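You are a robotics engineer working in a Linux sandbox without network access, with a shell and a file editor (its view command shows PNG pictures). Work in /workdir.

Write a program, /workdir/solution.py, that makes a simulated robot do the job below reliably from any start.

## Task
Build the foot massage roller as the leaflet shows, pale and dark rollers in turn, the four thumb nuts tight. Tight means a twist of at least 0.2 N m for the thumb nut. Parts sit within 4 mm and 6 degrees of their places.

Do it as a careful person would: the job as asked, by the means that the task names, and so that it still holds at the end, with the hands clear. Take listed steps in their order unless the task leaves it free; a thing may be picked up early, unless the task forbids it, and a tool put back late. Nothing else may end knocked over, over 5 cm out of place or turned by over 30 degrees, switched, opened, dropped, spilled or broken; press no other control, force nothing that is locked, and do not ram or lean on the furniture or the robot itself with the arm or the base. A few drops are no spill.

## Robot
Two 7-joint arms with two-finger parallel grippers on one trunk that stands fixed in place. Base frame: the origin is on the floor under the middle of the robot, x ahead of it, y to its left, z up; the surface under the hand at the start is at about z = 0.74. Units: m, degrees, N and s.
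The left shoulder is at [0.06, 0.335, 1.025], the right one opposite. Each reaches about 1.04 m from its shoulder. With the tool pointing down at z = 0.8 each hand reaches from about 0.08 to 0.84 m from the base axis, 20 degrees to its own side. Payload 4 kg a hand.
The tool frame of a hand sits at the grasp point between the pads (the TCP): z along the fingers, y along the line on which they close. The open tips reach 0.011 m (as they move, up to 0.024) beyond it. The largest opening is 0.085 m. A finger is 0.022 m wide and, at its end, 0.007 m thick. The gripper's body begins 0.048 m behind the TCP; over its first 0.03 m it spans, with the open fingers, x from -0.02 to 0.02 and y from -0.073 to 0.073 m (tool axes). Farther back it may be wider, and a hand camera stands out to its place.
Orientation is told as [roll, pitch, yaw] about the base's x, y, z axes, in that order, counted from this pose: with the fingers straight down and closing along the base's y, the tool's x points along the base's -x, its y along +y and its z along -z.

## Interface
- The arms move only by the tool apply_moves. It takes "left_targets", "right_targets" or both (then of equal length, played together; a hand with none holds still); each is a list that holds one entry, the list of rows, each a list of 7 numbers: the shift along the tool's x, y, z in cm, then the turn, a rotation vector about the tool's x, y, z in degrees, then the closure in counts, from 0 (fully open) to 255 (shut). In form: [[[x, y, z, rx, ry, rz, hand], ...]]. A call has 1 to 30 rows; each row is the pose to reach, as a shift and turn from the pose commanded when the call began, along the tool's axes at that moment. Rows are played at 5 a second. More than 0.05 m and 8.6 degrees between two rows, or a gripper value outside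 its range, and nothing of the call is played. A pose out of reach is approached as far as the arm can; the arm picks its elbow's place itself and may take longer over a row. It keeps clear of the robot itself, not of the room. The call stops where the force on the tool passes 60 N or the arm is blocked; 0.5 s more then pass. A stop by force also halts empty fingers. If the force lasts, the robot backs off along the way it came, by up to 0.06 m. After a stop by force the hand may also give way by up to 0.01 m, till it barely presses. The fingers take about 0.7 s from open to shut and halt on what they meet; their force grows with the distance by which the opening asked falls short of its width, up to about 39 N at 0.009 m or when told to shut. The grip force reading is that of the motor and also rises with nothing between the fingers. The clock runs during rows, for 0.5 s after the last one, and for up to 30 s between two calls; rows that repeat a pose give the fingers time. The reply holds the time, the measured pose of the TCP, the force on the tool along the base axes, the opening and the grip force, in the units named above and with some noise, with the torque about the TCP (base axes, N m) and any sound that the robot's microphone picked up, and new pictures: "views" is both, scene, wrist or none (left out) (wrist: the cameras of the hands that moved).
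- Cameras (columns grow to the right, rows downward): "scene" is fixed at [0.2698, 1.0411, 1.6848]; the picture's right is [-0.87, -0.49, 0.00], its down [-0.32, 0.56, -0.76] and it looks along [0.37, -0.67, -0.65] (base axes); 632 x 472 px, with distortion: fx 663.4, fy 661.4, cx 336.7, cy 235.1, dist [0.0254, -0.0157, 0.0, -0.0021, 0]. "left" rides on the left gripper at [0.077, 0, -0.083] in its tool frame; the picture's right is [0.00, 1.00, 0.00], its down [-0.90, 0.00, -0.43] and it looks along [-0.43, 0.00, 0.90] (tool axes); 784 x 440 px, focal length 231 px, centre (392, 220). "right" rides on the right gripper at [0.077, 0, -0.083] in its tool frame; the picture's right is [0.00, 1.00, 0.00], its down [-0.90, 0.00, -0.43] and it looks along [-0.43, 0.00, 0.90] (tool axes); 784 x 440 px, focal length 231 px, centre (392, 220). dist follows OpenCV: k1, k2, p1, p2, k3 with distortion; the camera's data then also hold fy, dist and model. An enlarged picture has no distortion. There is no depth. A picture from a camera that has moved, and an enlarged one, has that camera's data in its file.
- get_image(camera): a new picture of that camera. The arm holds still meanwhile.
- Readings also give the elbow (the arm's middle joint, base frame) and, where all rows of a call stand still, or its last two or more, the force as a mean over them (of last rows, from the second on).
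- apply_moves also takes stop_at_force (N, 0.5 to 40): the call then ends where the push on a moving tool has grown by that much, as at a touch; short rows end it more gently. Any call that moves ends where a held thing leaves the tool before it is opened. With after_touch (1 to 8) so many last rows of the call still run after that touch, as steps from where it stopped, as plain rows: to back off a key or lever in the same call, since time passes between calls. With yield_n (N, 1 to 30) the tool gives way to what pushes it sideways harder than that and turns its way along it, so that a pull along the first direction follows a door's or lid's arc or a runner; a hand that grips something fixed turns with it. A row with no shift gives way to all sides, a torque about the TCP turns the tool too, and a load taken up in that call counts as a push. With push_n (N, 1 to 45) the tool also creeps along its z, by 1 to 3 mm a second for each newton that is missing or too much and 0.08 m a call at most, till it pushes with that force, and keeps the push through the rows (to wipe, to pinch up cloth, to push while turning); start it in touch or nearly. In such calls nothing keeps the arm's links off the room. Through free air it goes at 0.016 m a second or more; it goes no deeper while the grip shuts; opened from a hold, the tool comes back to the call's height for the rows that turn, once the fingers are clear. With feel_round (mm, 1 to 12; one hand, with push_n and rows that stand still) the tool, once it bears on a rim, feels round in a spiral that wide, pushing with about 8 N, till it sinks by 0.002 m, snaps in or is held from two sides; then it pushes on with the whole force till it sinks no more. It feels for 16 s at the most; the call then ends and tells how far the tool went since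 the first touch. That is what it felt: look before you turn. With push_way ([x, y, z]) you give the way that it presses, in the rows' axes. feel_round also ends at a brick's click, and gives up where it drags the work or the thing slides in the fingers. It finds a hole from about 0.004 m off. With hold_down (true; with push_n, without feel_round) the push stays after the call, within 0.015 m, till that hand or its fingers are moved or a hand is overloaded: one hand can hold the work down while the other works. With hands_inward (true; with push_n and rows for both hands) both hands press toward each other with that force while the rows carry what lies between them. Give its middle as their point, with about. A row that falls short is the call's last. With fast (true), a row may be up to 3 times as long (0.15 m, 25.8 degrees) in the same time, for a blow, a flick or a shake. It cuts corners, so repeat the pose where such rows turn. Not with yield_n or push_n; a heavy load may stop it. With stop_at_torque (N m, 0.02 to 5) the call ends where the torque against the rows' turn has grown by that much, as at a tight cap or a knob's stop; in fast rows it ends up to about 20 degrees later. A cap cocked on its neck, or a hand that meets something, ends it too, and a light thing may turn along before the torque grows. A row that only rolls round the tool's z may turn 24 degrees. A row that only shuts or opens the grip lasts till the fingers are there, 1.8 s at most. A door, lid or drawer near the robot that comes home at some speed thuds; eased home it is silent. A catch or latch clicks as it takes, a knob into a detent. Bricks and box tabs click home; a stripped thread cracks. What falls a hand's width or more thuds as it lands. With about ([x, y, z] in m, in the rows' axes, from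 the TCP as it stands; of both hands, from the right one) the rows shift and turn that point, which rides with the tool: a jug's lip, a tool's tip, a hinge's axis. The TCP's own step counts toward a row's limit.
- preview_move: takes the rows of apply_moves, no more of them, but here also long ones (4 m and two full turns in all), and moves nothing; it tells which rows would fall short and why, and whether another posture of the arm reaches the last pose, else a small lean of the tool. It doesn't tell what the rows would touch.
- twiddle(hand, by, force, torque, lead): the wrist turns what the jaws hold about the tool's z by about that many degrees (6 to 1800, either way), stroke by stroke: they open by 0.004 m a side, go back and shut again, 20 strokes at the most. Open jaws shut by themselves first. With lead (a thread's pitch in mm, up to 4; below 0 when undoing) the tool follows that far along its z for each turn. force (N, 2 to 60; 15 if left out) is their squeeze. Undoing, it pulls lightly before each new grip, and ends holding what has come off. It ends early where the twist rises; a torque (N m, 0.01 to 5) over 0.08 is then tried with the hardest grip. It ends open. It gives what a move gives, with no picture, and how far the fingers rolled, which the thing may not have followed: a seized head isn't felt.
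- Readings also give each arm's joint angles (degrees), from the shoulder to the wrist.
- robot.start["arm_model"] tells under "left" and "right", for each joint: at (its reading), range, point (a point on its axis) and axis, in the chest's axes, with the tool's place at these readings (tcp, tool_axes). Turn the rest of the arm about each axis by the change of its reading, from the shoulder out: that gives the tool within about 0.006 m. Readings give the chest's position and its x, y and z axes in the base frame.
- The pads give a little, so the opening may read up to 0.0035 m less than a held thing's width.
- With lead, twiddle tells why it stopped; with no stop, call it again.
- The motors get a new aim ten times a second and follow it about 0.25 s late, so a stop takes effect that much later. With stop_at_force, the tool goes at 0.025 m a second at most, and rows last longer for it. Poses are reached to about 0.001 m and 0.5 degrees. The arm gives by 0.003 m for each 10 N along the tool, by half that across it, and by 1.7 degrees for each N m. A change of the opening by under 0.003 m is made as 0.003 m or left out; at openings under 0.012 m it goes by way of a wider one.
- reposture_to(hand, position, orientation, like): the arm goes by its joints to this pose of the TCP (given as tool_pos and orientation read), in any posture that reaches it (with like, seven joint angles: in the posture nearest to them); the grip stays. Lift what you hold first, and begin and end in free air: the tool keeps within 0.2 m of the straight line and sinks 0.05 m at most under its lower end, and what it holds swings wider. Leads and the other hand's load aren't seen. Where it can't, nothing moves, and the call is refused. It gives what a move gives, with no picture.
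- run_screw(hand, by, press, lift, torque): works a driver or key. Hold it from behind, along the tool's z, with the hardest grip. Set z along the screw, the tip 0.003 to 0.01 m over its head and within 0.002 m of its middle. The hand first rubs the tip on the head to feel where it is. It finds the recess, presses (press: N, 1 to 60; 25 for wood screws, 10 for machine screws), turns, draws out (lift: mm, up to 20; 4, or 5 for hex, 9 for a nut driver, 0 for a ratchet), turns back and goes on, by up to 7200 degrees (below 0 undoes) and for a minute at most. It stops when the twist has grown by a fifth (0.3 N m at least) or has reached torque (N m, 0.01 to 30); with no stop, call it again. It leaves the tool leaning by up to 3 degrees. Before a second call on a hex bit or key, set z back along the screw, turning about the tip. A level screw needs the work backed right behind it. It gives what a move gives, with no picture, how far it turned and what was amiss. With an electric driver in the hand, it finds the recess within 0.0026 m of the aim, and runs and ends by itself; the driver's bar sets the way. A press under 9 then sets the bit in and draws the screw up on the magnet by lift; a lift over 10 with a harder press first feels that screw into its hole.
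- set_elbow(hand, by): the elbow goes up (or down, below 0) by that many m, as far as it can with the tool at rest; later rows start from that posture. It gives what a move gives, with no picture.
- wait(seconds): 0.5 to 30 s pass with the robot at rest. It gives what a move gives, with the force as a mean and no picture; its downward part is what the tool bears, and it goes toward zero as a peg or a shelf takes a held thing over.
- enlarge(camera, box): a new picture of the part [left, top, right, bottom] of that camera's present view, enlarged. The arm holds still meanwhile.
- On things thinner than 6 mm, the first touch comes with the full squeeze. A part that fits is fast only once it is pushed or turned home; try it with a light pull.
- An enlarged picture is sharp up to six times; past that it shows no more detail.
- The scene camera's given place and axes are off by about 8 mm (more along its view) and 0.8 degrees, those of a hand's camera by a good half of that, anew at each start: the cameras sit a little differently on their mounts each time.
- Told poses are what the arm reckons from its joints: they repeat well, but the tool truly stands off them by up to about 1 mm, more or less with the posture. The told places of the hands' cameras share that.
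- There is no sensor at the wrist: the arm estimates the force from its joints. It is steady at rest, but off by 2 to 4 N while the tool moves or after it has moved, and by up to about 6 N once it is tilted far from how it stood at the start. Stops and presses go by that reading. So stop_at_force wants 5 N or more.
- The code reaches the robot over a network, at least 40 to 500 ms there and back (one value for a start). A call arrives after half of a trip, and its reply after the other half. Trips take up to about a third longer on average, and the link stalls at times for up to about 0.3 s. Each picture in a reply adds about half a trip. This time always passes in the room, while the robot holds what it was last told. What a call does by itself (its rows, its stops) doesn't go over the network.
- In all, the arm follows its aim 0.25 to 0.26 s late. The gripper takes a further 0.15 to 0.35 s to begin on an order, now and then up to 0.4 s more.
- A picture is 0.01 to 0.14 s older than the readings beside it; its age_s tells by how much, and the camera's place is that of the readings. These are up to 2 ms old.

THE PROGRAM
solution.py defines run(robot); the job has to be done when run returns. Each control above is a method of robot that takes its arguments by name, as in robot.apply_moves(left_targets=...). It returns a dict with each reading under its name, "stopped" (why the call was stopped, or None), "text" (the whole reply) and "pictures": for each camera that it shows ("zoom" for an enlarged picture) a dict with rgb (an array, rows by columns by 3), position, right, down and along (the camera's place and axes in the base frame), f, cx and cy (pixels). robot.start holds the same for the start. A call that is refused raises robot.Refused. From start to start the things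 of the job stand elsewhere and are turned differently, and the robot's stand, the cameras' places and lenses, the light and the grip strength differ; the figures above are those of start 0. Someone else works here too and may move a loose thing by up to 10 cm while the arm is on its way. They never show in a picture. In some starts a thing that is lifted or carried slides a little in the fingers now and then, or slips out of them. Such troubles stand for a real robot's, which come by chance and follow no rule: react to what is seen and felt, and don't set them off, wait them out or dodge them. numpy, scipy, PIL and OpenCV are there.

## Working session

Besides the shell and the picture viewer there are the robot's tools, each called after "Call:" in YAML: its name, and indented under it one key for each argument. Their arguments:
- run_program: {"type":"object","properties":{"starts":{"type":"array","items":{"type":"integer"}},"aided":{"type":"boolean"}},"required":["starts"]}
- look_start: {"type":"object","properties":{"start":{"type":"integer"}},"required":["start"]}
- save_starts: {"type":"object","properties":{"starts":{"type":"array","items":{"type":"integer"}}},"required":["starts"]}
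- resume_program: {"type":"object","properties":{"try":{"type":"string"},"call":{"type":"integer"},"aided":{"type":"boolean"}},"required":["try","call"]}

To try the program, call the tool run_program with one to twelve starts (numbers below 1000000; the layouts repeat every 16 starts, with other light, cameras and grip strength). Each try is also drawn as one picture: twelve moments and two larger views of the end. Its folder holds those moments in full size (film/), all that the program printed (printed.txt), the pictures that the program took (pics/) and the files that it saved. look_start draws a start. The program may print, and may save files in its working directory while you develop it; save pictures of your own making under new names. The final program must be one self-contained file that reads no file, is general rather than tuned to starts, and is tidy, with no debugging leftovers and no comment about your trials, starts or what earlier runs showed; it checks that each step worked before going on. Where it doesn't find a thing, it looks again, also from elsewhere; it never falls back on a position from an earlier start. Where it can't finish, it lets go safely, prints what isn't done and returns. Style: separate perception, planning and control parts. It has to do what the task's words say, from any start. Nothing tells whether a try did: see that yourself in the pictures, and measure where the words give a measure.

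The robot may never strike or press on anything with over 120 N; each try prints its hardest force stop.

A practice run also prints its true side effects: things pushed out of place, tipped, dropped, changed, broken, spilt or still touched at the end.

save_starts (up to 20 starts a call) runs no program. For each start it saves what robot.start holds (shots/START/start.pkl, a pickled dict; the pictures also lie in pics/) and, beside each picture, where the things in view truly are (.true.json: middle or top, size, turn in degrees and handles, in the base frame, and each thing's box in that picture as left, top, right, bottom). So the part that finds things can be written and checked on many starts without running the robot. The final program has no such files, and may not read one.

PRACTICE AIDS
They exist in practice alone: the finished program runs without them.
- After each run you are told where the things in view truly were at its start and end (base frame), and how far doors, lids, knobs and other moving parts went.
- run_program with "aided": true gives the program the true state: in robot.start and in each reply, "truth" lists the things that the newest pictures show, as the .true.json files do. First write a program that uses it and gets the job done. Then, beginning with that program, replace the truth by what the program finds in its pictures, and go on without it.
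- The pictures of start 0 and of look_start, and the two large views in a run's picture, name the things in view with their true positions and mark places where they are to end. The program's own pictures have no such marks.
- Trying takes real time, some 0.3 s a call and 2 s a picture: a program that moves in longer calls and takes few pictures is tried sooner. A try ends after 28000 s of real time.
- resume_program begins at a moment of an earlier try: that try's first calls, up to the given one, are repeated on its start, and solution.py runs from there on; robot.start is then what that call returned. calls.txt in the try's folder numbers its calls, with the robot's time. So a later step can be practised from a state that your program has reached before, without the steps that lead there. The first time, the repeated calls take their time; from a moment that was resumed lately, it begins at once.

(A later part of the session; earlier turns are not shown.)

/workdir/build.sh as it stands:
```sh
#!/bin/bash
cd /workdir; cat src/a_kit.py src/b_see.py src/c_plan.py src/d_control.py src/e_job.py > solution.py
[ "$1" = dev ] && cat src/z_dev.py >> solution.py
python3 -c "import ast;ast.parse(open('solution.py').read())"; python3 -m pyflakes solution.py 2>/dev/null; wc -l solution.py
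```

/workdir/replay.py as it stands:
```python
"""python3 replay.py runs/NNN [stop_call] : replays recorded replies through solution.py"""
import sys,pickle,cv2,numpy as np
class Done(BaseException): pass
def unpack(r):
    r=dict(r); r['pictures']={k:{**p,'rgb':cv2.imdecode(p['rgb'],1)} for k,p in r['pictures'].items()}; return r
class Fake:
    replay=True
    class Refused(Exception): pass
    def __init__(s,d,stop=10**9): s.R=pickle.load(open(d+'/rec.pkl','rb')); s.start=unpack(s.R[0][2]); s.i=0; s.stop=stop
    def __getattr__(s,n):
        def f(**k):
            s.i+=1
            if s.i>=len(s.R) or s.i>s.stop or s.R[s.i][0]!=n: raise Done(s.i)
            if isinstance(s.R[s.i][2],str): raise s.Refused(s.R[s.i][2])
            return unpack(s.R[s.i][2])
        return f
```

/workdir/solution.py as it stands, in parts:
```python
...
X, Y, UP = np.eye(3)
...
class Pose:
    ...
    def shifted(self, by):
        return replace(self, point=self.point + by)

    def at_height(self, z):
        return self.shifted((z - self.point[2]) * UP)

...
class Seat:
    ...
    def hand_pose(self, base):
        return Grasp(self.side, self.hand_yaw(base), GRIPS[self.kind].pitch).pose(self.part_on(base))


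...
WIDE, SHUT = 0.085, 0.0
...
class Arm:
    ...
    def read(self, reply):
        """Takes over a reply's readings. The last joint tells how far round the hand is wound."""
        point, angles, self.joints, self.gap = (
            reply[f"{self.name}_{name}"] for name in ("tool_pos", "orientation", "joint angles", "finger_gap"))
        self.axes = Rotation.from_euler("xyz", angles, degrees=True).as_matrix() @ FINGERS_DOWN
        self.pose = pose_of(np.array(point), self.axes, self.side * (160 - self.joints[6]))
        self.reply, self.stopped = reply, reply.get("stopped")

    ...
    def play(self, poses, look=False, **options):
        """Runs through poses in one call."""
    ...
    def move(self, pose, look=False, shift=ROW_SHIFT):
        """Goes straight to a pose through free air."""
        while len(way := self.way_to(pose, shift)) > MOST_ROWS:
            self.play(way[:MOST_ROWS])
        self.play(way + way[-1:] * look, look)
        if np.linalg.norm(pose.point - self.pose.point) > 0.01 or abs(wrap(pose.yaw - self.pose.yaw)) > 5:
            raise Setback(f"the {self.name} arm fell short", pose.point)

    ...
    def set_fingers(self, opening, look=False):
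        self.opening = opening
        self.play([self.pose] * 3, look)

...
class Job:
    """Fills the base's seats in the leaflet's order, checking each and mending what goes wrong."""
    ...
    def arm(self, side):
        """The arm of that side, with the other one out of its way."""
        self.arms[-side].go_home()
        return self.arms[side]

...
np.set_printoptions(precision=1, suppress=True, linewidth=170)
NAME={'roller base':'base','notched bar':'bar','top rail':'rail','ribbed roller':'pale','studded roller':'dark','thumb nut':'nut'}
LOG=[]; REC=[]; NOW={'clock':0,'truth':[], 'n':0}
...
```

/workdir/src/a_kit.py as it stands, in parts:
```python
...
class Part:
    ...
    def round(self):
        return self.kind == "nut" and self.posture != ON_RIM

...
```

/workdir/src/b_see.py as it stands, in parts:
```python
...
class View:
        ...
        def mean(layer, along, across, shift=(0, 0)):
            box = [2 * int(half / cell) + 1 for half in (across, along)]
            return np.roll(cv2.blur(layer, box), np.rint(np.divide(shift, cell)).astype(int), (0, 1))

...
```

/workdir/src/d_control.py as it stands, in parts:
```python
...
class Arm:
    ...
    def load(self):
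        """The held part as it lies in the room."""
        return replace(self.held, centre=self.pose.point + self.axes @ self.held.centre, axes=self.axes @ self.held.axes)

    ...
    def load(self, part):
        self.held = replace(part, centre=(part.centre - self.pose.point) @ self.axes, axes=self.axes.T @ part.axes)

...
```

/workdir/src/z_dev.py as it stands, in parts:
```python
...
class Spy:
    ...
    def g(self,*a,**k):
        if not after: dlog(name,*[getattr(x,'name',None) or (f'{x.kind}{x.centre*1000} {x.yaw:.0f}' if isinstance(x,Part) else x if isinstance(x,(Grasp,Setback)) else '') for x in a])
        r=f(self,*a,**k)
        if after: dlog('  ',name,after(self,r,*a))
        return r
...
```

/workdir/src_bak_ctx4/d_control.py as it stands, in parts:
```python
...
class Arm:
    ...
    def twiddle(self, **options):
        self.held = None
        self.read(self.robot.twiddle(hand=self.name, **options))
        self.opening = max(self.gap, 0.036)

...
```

```bash
cd /workdir && cat > tmp/t26.py <<'EOF'
import pickle,collections,glob,re,sys,numpy as np
for run in sorted(glob.glob(sys.argv[1])):
    R=[r for r in pickle.load(open(run+'/rec.pkl','rb')) if not isinstance(r[2],str)]
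    out=[];k=0;last=None; up=[];idle=[];loose=[]
    for n,r in enumerate(R):
        if r[0]=='twiddle':
            s=r[1]['hand']; p=tuple(np.round(r[2][s+'_tool_pos'][:2],1))+(s,round(r[2][s+'_tool_pos'][0]>.65))
            k=k+1 if p[2:]==last else 1; last=p[2:]
            if k==1: out.append('|')
            seq=[x[2] for x in R[n+1:n+20]]; g=np.array([x[s+'_finger_gap'] for x in seq])*1000; t=np.array([x[s+'_torque'][2] for x in seq])
            i=np.argmax(g<27); j=i+np.argmax(g[i:]>27); G=g[i:j]; T=t[i:j]
            rise=(G-np.minimum.accumulate(G)).max(); out.append(f"{'T' if r[2].get('stopped') else ''}{rise:.1f}")
            if s=='left':
                idle+=[t[i-1],t[j]]; grip=seq[i+1][s+'_gripper_force']
                if k>2: up+=[T[m] for m in range(1,len(G)) if G[m]>G[m-1]]
                else: loose+=list(T[1:])
    if out: print(run[-3:],f'grip {grip:.0f} idle {np.mean(idle):.2f} loose {np.mean(loose):.2f} rising {np.mean(up):.2f}({len(up)})',' '.join(out))
EOF
python3 tmp/t26.py 'runs/023*'
```

```text
169 grip 24 idle -0.04 loose -0.05 rising 0.11(15) | 0.0 0.0 0.8 0.8 0.8 T0.8 T0.4 | 0.0 0.0 T0.8 T0.8 | 0.0 0.0 T0.4 T0.4 | 0.0 0.0 T0.8 T0.8
170 grip 28 idle -0.06 loose -0.06 rising 0.14(54) | 0.0 0.0 0.8 0.8 0.8 0.8 T0.8 0.8 0.8 0.8 0.8 T0.8 0.8 0.8 T0.8 0.4 0.4 0.4 0.4 0.4 0.8 T0.8 0.8 T0.8 T0.8 | 0.0 0.0 T0.4 T0.8 | 0.0 0.0 T0.8 T0.8 | 0.0 0.0 T0.8
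172 grip 27 idle 0.00 loose 0.02 rising 0.20(52) | 0.0 0.0 T0.8 0.5 0.5 0.8 0.8 0.8 T0.8 0.8 T0.8 0.8 0.8 T0.8 T0.8 0.8 0.8 T0.8 0.8 0.8 0.8 0.8 0.8 0.8 0.8 0.8 0.8 0.8
173 grip 26 idle -0.09 loose -0.09 rising 0.12(8) | 0.0 0.0 T0.8 T0.8 | 0.0 0.0 T0.8 T0.8 | 0.0 0.0 T0.8 T0.4 | 0.0 0.0 T0.8 0.4 T0.8 T0.8
174 grip 29 idle -0.06 loose -0.06 rising 0.11(46) | 0.0 0.0 0.6 T0.6 0.6 T0.6 0.3 T0.6 0.6 0.6 0.6 0.6 T0.6 0.6 0.6 0.6 0.6 0.6 0.6 T0.6 T0.6 | 0.0 0.0 0.3 T0.3 T0.6 | 0.0 0.0 T0.6 T0.6 | 0.0 0.0 T0.6 0.6 T0.3 T0.3
175 grip 30 idle -0.03 loose -0.01 rising 0.17(8) | 0.0 0.0 0.9 T0.9 | 0.0 0.0 T0.9 T0.9 | 0.0 0.0 T0.9 0.9 | 0.0 0.0 T0.6 T0.6
176 grip 28 idle 0.04 loose 0.04 rising 0.23(14) | 0.0 0.0 0.4 0.8 T0.8 0.8 T0.8 | 0.0 0.0 T0.8 T0.8 | 0.0 0.0 T0.8 0.8 0.8 T0.8 T0.4 | 0.0 0.0 T0.4 T0.4
177 grip 31 idle 0.02 loose 0.01 rising 0.25(10) | 0.0 0.0 0.4 T0.4 T0.4 | 0.0 0.0 0.4 T0.8 | 0.0 0.0 T0.4 T0.8 | 0.0 0.0 T0.8 T0.8
```

```bash
cd /workdir && grep -n "fill far left nut" runs/023_start169/log.txt; cat > tmp/exp_tight.py <<'EOF'

class Finished(BaseException): pass
def tighten(self, arm, seat):
    pose = seat.hand_pose(self.scene.base).shifted(0.0015 * UP)
    def yaw():
        T=[t for t in NOW['truth'] if t['name']=='thumb nut']; t=min(T,key=lambda t:np.linalg.norm(t['centre']-pose.point)); return t['yaw'],round(t['centre'][2],4)
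    def back(): arm.move(replace(pose, point=arm.pose.point).at_height(pose.point[2]),look=True)
    def tz(): return arm.reply['left_torque'][2]
    def tw(by,torque,force=15):
        arm.held=None; arm.read(self.robot.twiddle(hand='left',by=by,force=force,torque=torque,lead=1.0)); t=[l for l in arm.reply['text'].split('\n') if 'rolled' in l or 'stopped' in l]; arm.opening=0.038; back(); print('twiddle',by,torque,t,yaw())
    tw(1080,.35); tw(1080,.35); tw(1080,0.06)
    idle=[]
    for i in range(10): arm.read(self.robot.wait(seconds=2)); idle.append(tz())
    print('idle',idle,np.mean(idle))
    for rep in range(2):
        arm.set_fingers(SHUT,look=True); out=[]
        for i in range(30):
            arm.play([replace(arm.pose,yaw=arm.pose.yaw-2.5)]*2,look=True); out.append(f'{arm.pose.yaw:.1f}:{yaw()[0]:.0f}/{tz():.2f}/{arm.gap*1000:.1f}')
        print(*out); arm.set_fingers(0.038); back(); print('after',yaw())
    for step,opt in ((7,{}),(23,{}),(23,{}),(25,{'fast':True})):
        arm.set_fingers(SHUT); arm.play([replace(arm.pose,yaw=arm.pose.yaw-step*i) for i in range(1,1+75//step)],**opt); arm.set_fingers(0.038); back(); print('stroke',step,opt,yaw())
    tw(360,.35); tw(360,.6); tw(360,.6,60)
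    raise Finished()
Job.tighten=tighten
EOF
N=$(grep "fill far left nut" runs/023_start169/log.txt | head -1 | sed 's/#\([0-9]*\).*/\1/'); echo $N; ./build.sh dev && python3 tmp/resume.py runs/023_start169 $N && cat tmp/exp_tight.py >> solution.py
```

```text
248:#294 t630 fill far left nut
294
1630 solution.py
```

```bash
cd /workdir && ls && cat build.sh && cat tmp/exp_tight.py && wc -l src/*.py && tail -5 solution.py
```

```text
build.sh
devlib.py
exp.py
mont.py
pics
replay.py
runs
shots
solution.py
src
src_bak_ctx4
start0
tmp
#!/bin/bash
cd /workdir; cat src/a_kit.py src/b_see.py src/c_plan.py src/d_control.py src/e_job.py > solution.py
[ "$1" = dev ] && cat src/z_dev.py >> solution.py
python3 -c "import ast;ast.parse(open('solution.py').read())"; python3 -m pyflakes solution.py 2>/dev/null; wc -l solution.py

class Finished(BaseException): pass
def tighten(self, arm, seat):
    pose = seat.hand_pose(self.scene.base).shifted(0.0015 * UP)
    def yaw():
        T=[t for t in NOW['truth'] if t['name']=='thumb nut']; t=min(T,key=lambda t:np.linalg.norm(t['centre']-pose.point)); return t['yaw'],round(t['centre'][2],4)
    def back(): arm.move(replace(pose, point=arm.pose.point).at_height(pose.point[2]),look=True)
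    def tz(): return arm.reply['left_torque'][2]
    def tw(by,torque,force=15):
        arm.held=None; arm.read(self.robot.twiddle(hand='left',by=by,force=force,torque=torque,lead=1.0)); t=[l for l in arm.reply['text'].split('\n') if 'rolled' in l or 'stopped' in l]; arm.opening=0.038; back(); print('twiddle',by,torque,t,yaw())
    tw(1080,.35); tw(1080,.35); tw(1080,0.06)
    idle=[]
    for i in range(10): arm.read(self.robot.wait(seconds=2)); idle.append(tz())
    print('idle',idle,np.mean(idle))
    for rep in range(2):
        arm.set_fingers(SHUT,look=True); out=[]
        for i in range(30):
            arm.play([replace(arm.pose,yaw=arm.pose.yaw-2.5)]*2,look=True); out.append(f'{arm.pose.yaw:.1f}:{yaw()[0]:.0f}/{tz():.2f}/{arm.gap*1000:.1f}')
        print(*out); arm.set_fingers(0.038); back(); print('after',yaw())
    for step,opt in ((7,{}),(23,{}),(23,{}),(25,{'fast':True})):
        arm.set_fingers(SHUT); arm.play([replace(arm.pose,yaw=arm.pose.yaw-step*i) for i in range(1,1+75//step)],**opt); arm.set_fingers(0.038); back(); print('stroke',step,opt,yaw())
    tw(360,.35); tw(360,.6); tw(360,.6,60)
    raise Finished()
Job.tighten=tighten
  138 src/a_kit.py
  447 src/b_see.py
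  386 src/c_plan.py
  174 src/d_control.py
  417 src/e_job.py
   68 src/z_dev.py
 1630 total
    for step,opt in ((7,{}),(23,{}),(23,{}),(25,{'fast':True})):
        arm.set_fingers(SHUT); arm.play([replace(arm.pose,yaw=arm.pose.yaw-step*i) for i in range(1,1+75//step)],**opt); arm.set_fingers(0.038); back(); print('stroke',step,opt,yaw())
    tw(360,.35); tw(360,.6); tw(360,.6,60)
    raise Finished()
Job.tighten=tighten
```

Call:
resume_program:
  try: "023_start169"
  call: 294
  aided: true

```text
start 169: the program ran to its end; ended at 1111 s after 121 calls; force stops 0; side effects: none; picture: runs/024_start169/film.png
truly, at the start (base frame, m): roller base middle [0.747, 0.033, 0.775], turned -85.0 degrees; notched bar middle [0.718, 0.24, 0.755], turned -11.0 degrees; top rail middle [0.8, 0.39, 0.746], turned 1.0 degrees; notched bar middle [0.768, 0.325, 0.755], turned -4.0 degrees; top rail middle [0.776, 0.468, 0.746], turned 3.0 degrees; ribbed roller middle [0.746, -0.186, 0.762], turned -92.0 degrees; studded roller middle [0.742, -0.336, 0.762], turned -92.0 degrees; ribbed roller middle [0.745, -0.236, 0.762], turned -92.0 degrees; studded roller middle [0.74, -0.386, 0.762], turned -92.0 degrees; ribbed roller middle [0.743, -0.286, 0.762], turned -92.0 degrees; thumb nut middle [0.558, 0.041, 0.747], turned 173.0 degrees; thumb nut middle [0.588, 0.094, 0.747], turned 173.0 degrees; thumb nut middle [0.629, 0.02, 0.747], turned 168.0 degrees; thumb nut middle [0.629, -0.067, 0.747], turned 179.0 degrees; roller rest middle [0.743, -0.286, 0.746], turned -92.0 degrees
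truly, at the end (base frame, m): roller base middle [0.659, 0.031, 0.775], turned -90.0 degrees; notched bar middle [0.719, 0.032, 0.773], turned -89.0 degrees; top rail middle [0.72, 0.03, 0.794], turned -89.0 degrees; notched bar middle [0.599, 0.029, 0.773], turned -90.0 degrees; top rail middle [0.6, 0.03, 0.794], turned -90.0 degrees; ribbed roller middle [0.658, 0.13, 0.782], turned -89.0 degrees; studded roller middle [0.659, 0.08, 0.782], turned -90.0 degrees; ribbed roller middle [0.659, 0.03, 0.782], turned -89.0 degrees; studded roller middle [0.66, -0.02, 0.782], turned -89.0 degrees; ribbed roller middle [0.659, -0.07, 0.782], turned -89.0 degrees; thumb nut middle [0.55, -0.018, 0.747], turned 148.0 degrees; thumb nut middle [0.718, 0.159, 0.807], turned 87.0 degrees; thumb nut middle [0.539, 0.032, 0.747], turned 168.0 degrees; thumb nut middle [0.55, -0.078, 0.747], turned 148.0 degrees; leaflet middle [1.012, -0.083, 0.873], turned -74.0 degrees; roller rest middle [0.743, -0.286, 0.746], turned -92.0 degrees
twiddle 1080 0.35 ['fingers rolled: 810.0'] (19.0, 0.811)
twiddle 1080 0.35 ['fingers rolled: 810.0'] (-72.0, 0.808)
twiddle 1080 0.06 ['fingers rolled: 515.0', 'stopped: the twist at the wrist rose to the torque asked for'] (117.0, 0.807)
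idle [-0.1, -0.1, -0.11, -0.1, -0.11, -0.1, -0.1, -0.1, -0.1, -0.1] -0.10200000000000001
88.2:115/0.05/26.0 85.7:112/0.01/26.0 83.4:110/0.10/26.0 80.8:107/0.07/26.0 78.3:105/0.06/26.0 75.8:104/0.05/26.0 73.3:104/0.00/26.0 70.7:104/-0.11/26.0 68.3:104/0.18/26.0 65.7:104/0.16/25.6 63.4:104/0.04/25.6 60.8:104/0.06/25.2 58.5:103/0.21/25.2 55.8:102/0.15/25.2 53.6:101/0.14/25.2 51.2:99/0.23/25.2 48.7:97/0.17/25.6 46.1:96/0.21/25.6 43.5:96/0.02/25.6 41.1:96/0.11/26.0 38.4:96/0.12/26.0 36.1:96/-0.03/26.0 33.2:95/0.04/26.0 30.7:95/0.11/26.0 28.3:95/0.05/25.6 25.7:95/-0.06/25.6 23.0:95/0.00/25.2 20.9:95/0.12/25.2 18.6:95/0.20/25.2 16.2:95/0.29/25.6
after (95.0, 0.807)
88.1:95/0.12/25.6 85.5:95/0.01/25.6 82.9:95/-0.01/25.2 80.5:95/0.02/25.2 78.3:94/0.13/25.2 75.8:94/0.07/25.6 73.6:94/0.12/25.6 70.9:94/0.14/25.6 68.4:94/0.10/26.0 65.7:93/0.08/26.0 63.3:93/0.04/26.0 60.5:93/0.09/26.0 58.0:93/-0.02/26.0 55.6:93/0.10/25.6 52.9:93/-0.06/25.6 50.7:93/-0.03/25.2 48.3:93/0.14/25.2 46.0:93/0.27/25.2 43.3:93/0.20/25.6 41.0:92/0.14/25.6 38.2:92/0.20/25.6 35.9:92/0.04/26.0 33.1:92/0.09/26.0 30.8:92/0.08/26.0 28.2:92/0.15/26.0 25.7:92/-0.08/25.6 23.0:92/-0.02/25.6 20.4:92/0.06/25.6 18.2:92/0.17/25.2 15.8:92/0.21/25.2
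after (92.0, 0.807)
stroke 7 {} (91.0, 0.807)
stroke 23 {} (91.0, 0.807)
stroke 23 {} (91.0, 0.807)
stroke 25 {'fast': True} (91.0, 0.807)
twiddle 360 0.35 ['fingers rolled: 360.0'] (89.0, 0.807)
twiddle 360 0.6 ['fingers rolled: 150.0', 'stopped: it turns too hard, or the strokes slip, at about 0.39 N m'] (89.0, 0.807)
twiddle 360 0.6 ['fingers rolled: 360.0'] (87.0, 0.807)
Traceback (most recent call last):
  File "solution.py", line 1626, in run
    try: _run(Spy(robot))
         ~~~~^^^^^^^^^^^^
  File "solution.py", line 1557, in run
    job.build()
    ~~~~~~~~~^^
  File "solution.py", line 1541, in build
    self.fill(self.still_to_do()[0])
    ~~~~~~~~~^^^^^^^^^^^^^^^^^^^^^^^
  File "solution.py", line 1608, in g
    r=f(self,*a,**k)
  File "solution.py", line 1525, in fill
    self.tighten(arm, seat)
    ~~~~~~~~~~~~^^^^^^^^^^^
  File "solution.py", line 1666, in tighten
    raise Finished()
<run_path>.Finished
clock 1111 calls 121 cpu 3
```

```bash
cd /workdir && cat src/a_kit.py src/d_control.py
```

```text
"""Builds the foot massage roller with two arms and their hand cameras.

Lengths are in metres, angles in degrees, places in the robot's base frame.
"""
from contextlib import suppress
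from dataclasses import dataclass, replace
from functools import cache
from itertools import product

import cv2
import numpy as np
from scipy.spatial.transform import Rotation

# --------------------------------------------------------------------------------------
# The kit and the gripper
# --------------------------------------------------------------------------------------

X, Y, UP = np.eye(3)
TABLE = 0.74
FEET = 0.002
STUD_X, STUD_Y, STUD_TIP = 0.128, 0.060, 0.810
NOTCHES = (-0.10, -0.05, 0.0, 0.05, 0.10)
KIT = {"bar": 2, "rail": 2, "pale": 3, "dark": 2, "nut": 4}
HALF = {
    "base": np.array([0.145, 0.075, 0.008]),
    "bar": np.array([0.145, 0.011, 0.015]),
    "rail": np.array([0.145, 0.011, 0.006]),
    "pale": np.array([0.047, 0.014, 0.014]),
    "dark": np.array([0.047, 0.014, 0.014]),
    "nut": np.array([0.013, 0.013, 0.007]),
    "stud": np.array([0.003, 0.003, 0.026]),
    "cradle": np.array([0.040, 0.025, 0.006]),
}
BEAMS, ROLLERS = ("bar", "rail"), ("pale", "dark")
CRADLE_LIFT = 0.008
UPRIGHT, ON_RIM, ON_HEAD = range(3)


def unit(vectors):
    return vectors / np.linalg.norm(vectors, axis=-1, keepdims=True)


def dot(a, b):
    return (a * b).sum(-1)


def spin(yaw):
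    return Rotation.from_euler("z", yaw, degrees=True).as_matrix()


def wrap(angle, period=360.0):
    return (angle + period / 2) % period - period / 2


@dataclass(eq=False)
class Part:
    """A piece of the kit; its length lies along the first of its axes.

    A nut also has a posture: upright, on its rim with its top facing along that axis, or on its head.
    """

    kind: str
    centre: np.ndarray
    axes: np.ndarray
    posture: int = UPRIGHT

    @property
    def half(self):
        return HALF[self.kind][::-1] if self.posture == ON_RIM else HALF[self.kind]

    @property
    def round(self):
        return self.kind == "nut" and self.posture != ON_RIM

    @property
    def yaw(self):
        return np.degrees(np.arctan2(self.axes[1, 0], self.axes[0, 0]))

    @property
    def tilt(self):
        return np.degrees(np.arccos(np.clip(self.axes[2, 2], -1, 1)))

    def to_world(self, points):
        return np.asarray(points) @ self.axes.T + self.centre

    def to_local(self, points):
        return (points - self.centre) @ self.axes

    @property
    def top(self):
        return self.centre[2] + np.abs(self.axes[2]) @ self.half

    @property
    def foot(self):
        return 2 * self.centre[2] - self.top

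    def rim(self):
        """Points round the part's footprint."""
        corners = np.array([[1, 1, 0], [-1, 1, 0], [-1, -1, 0], [1, -1, 0]]) * self.half
        return self.to_world(np.linspace(corners, np.roll(corners, 1, 0), int(self.half[0] / 0.01) + 2).reshape(-1, 3))

    def distance(self, points):
        """How far points lie from the part's footprint as seen from above; below 0 inside it."""
        flat = np.abs((points - self.centre) @ spin(self.yaw))[..., :2]
        if self.round:
            return np.linalg.norm(flat, axis=-1) - self.half[0]
        beyond = flat - self.half[:2]
        return np.linalg.norm(np.maximum(beyond, 0), axis=-1) + np.minimum(beyond.max(-1), 0)

    def spacing(self, other):
        return min(self.distance(other.rim()).min(), other.distance(self.rim()).min())

    def overlaps(self, other):
        """Whether two parts would take up the same room."""
        spine = self.to_world(np.outer(np.linspace(-0.8, 0.8, 25), self.half[0] * X))
        return other.distance(spine).min() < 0.003 and min(self.top, other.top) - max(self.foot, other.foot) > 0.007


def lying(kind, x, y, yaw, lift=0.0, posture=UPRIGHT):
    """A part that lies level on the table, or that much above it."""
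    part = Part(kind, np.array([x, y, TABLE + lift + (FEET if kind == "base" else 0.0)]), spin(yaw), posture)
    return replace(part, centre=part.centre + part.half[2] * UP)


def fingertip(gap):
    """How far the fingers reach beyond the TCP at an opening."""
    return np.interp(gap, [0.03, 0.06, 0.085], [0.024, 0.020, 0.011])


def gripper_blocks(gap):
    """The gripper as convex blocks: each is two faces (half x, least y, most y, z) in tool axes."""
    inner, tip = gap / 2, fingertip(gap)
    pad = (0.011, inner, inner + 0.007, tip), (0.011, inner, inner + 0.014, tip - 0.0375)
    knuckle = (0.014, inner, inner + 0.014, tip - 0.0375), (0.020, inner - 0.002, inner + 0.033, tip - 0.046)
    link = knuckle[1], (0.020, 0.008, 0.068, -0.070)
    palm = (0.020, 0.0, 0.040, -0.054), (0.0375, 0.0, 0.073, -0.085)
    return [np.array([[sx * half, sy * y, z] for half, *ys, z in faces for sx in (-1, 1) for y in ys])
            for faces in (pad, knuckle, link, palm) for sy in (-1, 1)]


# --------------------------------------------------------------------------------------
# Control
# --------------------------------------------------------------------------------------

READY_JOINTS = [-9, 30, -17, 80, 8, 71, 85]
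OPENINGS = ((0.0, 0.0089, 0.0184, 0.0312, 0.0451, 0.0583, 0.0725, 0.0852), (255, 230, 200, 160, 120, 80, 40, 0))
WIDE, SHUT = 0.085, 0.0
ROW_SHIFT, ROW_TURN, MOST_ROWS = 0.04, 7.0, 24


class Arm:
    """One arm with its gripper, its camera and the part that it holds."""

    def __init__(self, robot, side):
        self.robot, self.side, self.name = robot, side, "left" if side == LEFT else "right"
        self.camera, self.opening = Camera(), WIDE
        self.held, self.held_width = None, 0.0
        self.read(robot.start)
        self.camera_place = (robot.start["pictures"][self.name]["position"] - self.pose.point) @ self.axes

    def read(self, reply):
        """Takes over a reply's readings. The last joint tells how far round the hand is wound."""
        point, angles, self.joints, self.gap = (
            reply[f"{self.name}_{name}"] for name in ("tool_pos", "orientation", "joint angles", "finger_gap"))
        self.axes = Rotation.from_euler("xyz", angles, degrees=True).as_matrix() @ FINGERS_DOWN
        self.pose = pose_of(np.array(point), self.axes, self.side * (160 - self.joints[6]))
        self.reply, self.stopped = reply, reply.get("stopped")

    def rows(self, poses):
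        """Rows for poses, told from the present one."""
        closure = int(round(np.interp(self.opening, *OPENINGS)))
        return [[[*map(float, 100 * (pose.point - self.pose.point) @ self.axes),
                  *map(float, Rotation.from_matrix(self.axes.T @ pose.axes).as_rotvec(degrees=True)), closure]
                 for pose in poses]]

    def play(self, poses, look=False, **options):
        """Runs through poses in one call."""
        self.read(self.robot.apply_moves(
            **{f"{self.name}_targets": self.rows(poses)}, views="wrist" if look else "none", **options))
        if self.held and self.gap < self.held_width - 0.004:
            kind, self.held = self.held.kind, None
            raise Setback(f"the {kind} part slipped out", self.pose.point)
        if self.stopped and not options:
            raise Setback(f"the {self.name} arm stopped: {self.stopped}", self.pose.point)

    def way_to(self, pose, shift=ROW_SHIFT):
        turn = np.hypot(pose.yaw - self.pose.yaw, pose.pitch - self.pose.pitch)
        count = int(max(np.linalg.norm(pose.point - self.pose.point) / shift, turn / ROW_TURN)) + 1
        return [self.pose.towards(pose, (index + 1) / count) for index in range(count)]

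    def move(self, pose, look=False, shift=ROW_SHIFT):
        """Goes straight to a pose through free air."""
        while len(way := self.way_to(pose, shift)) > MOST_ROWS:
            self.play(way[:MOST_ROWS])
        self.play(way + way[-1:] * look, look)
        if np.linalg.norm(pose.point - self.pose.point) > 0.01 or abs(wrap(pose.yaw - self.pose.yaw)) > 5:
            raise Setback(f"the {self.name} arm fell short", pose.point)

    def rise(self):
        """Comes up to the height of travel, and out of a posture in which the wrist has flipped over."""
        if abs(self.joints[4]) > 90 or self.joints[5] < -5:
            self.get_ready()
        elif self.pose.point[2] < TRAVEL - 0.003:
            self.move(self.pose.at_height(TRAVEL))

    def travel(self, pose, look=False):
        """Goes to a pose at or above the height of travel, rising first."""
        self.rise()
        self.move(pose, look)

    def look_from(self, pose):
        self.travel(pose, look=True)
        return self.view()

    def descend(self, pose, force, look=False):
        """Goes slowly to a pose, and tells whether it met something before."""
        for _ in range(3):
            height = self.pose.point[2]
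            self.play(self.way_to(pose, 0.004)[-30:], look, stop_at_force=force)
            if not self.stopped or self.pose.point[2] > height - 0.001:
                break
        return bool(self.stopped)

    def settle(self, pose, look=False):
        """Takes out what is left between the hand and a pose close by."""
        for _ in range(3):
            if np.linalg.norm((pose.point - self.pose.point)[:2]) < 0.00035 and abs(pose.yaw - self.pose.yaw) < 0.15:
                break
            self.play([self.pose.towards(pose, 0.7)])
        if look:
            self.play([self.pose], look)

    def work_in(self, pose, force, radius, sway):
        """Presses straight down while it circles round a pose and sways about the upright."""
        turns = np.linspace(0, 1, 27)
        circles = [replace(pose.shifted(radius * min(0.4 + share, 1) * spin(1080 * share)[:, 0]),
                           yaw=pose.yaw + sway * np.sin(4 * np.pi * share)) for share in turns]
        self.play(circles + [pose] * 3, push_n=force, push_way=[*map(float, -UP @ self.axes)])

    def set_fingers(self, opening, look=False):
        self.opening = opening
        self.play([self.pose] * 3, look)

    def let_go(self, spare):
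        self.held = None
        self.set_fingers(self.held_width + spare)

    def run_down(self, by, torque, pitch):
        """Turns a nut on by strokes, as far as one call takes it, and tells whether the torque was reached."""
        self.held = None
        self.read(self.robot.twiddle(hand=self.name, by=by, force=15, torque=torque, lead=pitch))
        self.opening = max(self.gap, 0.038)
        return "torque asked" in (self.stopped or "")

    def wring(self):
        """Turns the nut between the fingers on in small steps with the hardest grip; gives the twist that it bore."""
        self.set_fingers(SHUT)
        if abs(self.gap - GRIPS["nut"].width) > 0.003:
            raise Setback("the fingers have lost the nut", self.pose.point)
        twists = []
        for _ in range(8):
            self.play([replace(self.pose, yaw=self.pose.yaw - 4)] * 3)
            twists.append(self.reply[f"{self.name}_torque"][2])
        self.set_fingers(0.038)
        return np.mean(twists)

    def get_ready(self):
        """Brings the arm into the posture that all moves start from."""
        home = home_pose(self.side)
        self.play(self.way_to(self.pose.at_height(max(self.pose.point[2], home.point[2]))))
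        with suppress(self.robot.Refused):
            self.read(self.robot.reposture_to(hand=self.name, position=[0.5, 0.38 * self.side, home.point[2]],
                                              orientation=[0, 0, 90 * self.side], like=READY_JOINTS))
        self.move(home)

    def go_home(self):
        home = home_pose(self.side)
        if np.linalg.norm(home.point - self.pose.point) > 0.02:
            self.travel(home)

    def view(self):
        """The picture that came with the last move."""
        gripper = [block @ self.axes.T + self.pose.point for block in gripper_blocks(self.gap)]
        return View(self.camera, self.reply["pictures"][self.name], self.pose.point + self.axes @ self.camera_place, gripper)

    @property
    def load(self):
        """The held part as it lies in the room."""
        return replace(self.held, centre=self.pose.point + self.axes @ self.held.centre, axes=self.axes @ self.held.axes)

    @load.setter
    def load(self, part):
        self.held = replace(part, centre=(part.centre - self.pose.point) @ self.axes, axes=self.axes.T @ part.axes)

    def pose_to_put(self, target, yaw, lift=0.0):
        """The pose with about that yaw in which the held part lies on a target, or so high above it."""
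        if target.kind == "nut":
            pose = Pose(target.centre, yaw, round(self.pose.pitch / 5) * 5 if target.posture == self.held.posture else TURNED_PITCH)
        else:
            yaw += wrap(target.yaw - yaw, 180)
            pose = pose_of(target.centre, spin(yaw + 180) @ self.held.axes.T, yaw)
        return pose.shifted(lift * UP - pose.axes @ self.held.centre)


def move_together(arms, ways, **options):
    """Plays a list of poses with each arm, side by side."""
    targets = {f"{arm.name}_targets": arm.rows(way) for arm, way in zip(arms, ways)}
    reply = arms[0].robot.apply_moves(**targets, views="none", **options)
    for arm in arms:
        arm.read(reply)
    if reply["stopped"]:
        raise Setback(f"the arms stopped: {reply['stopped']}")
```

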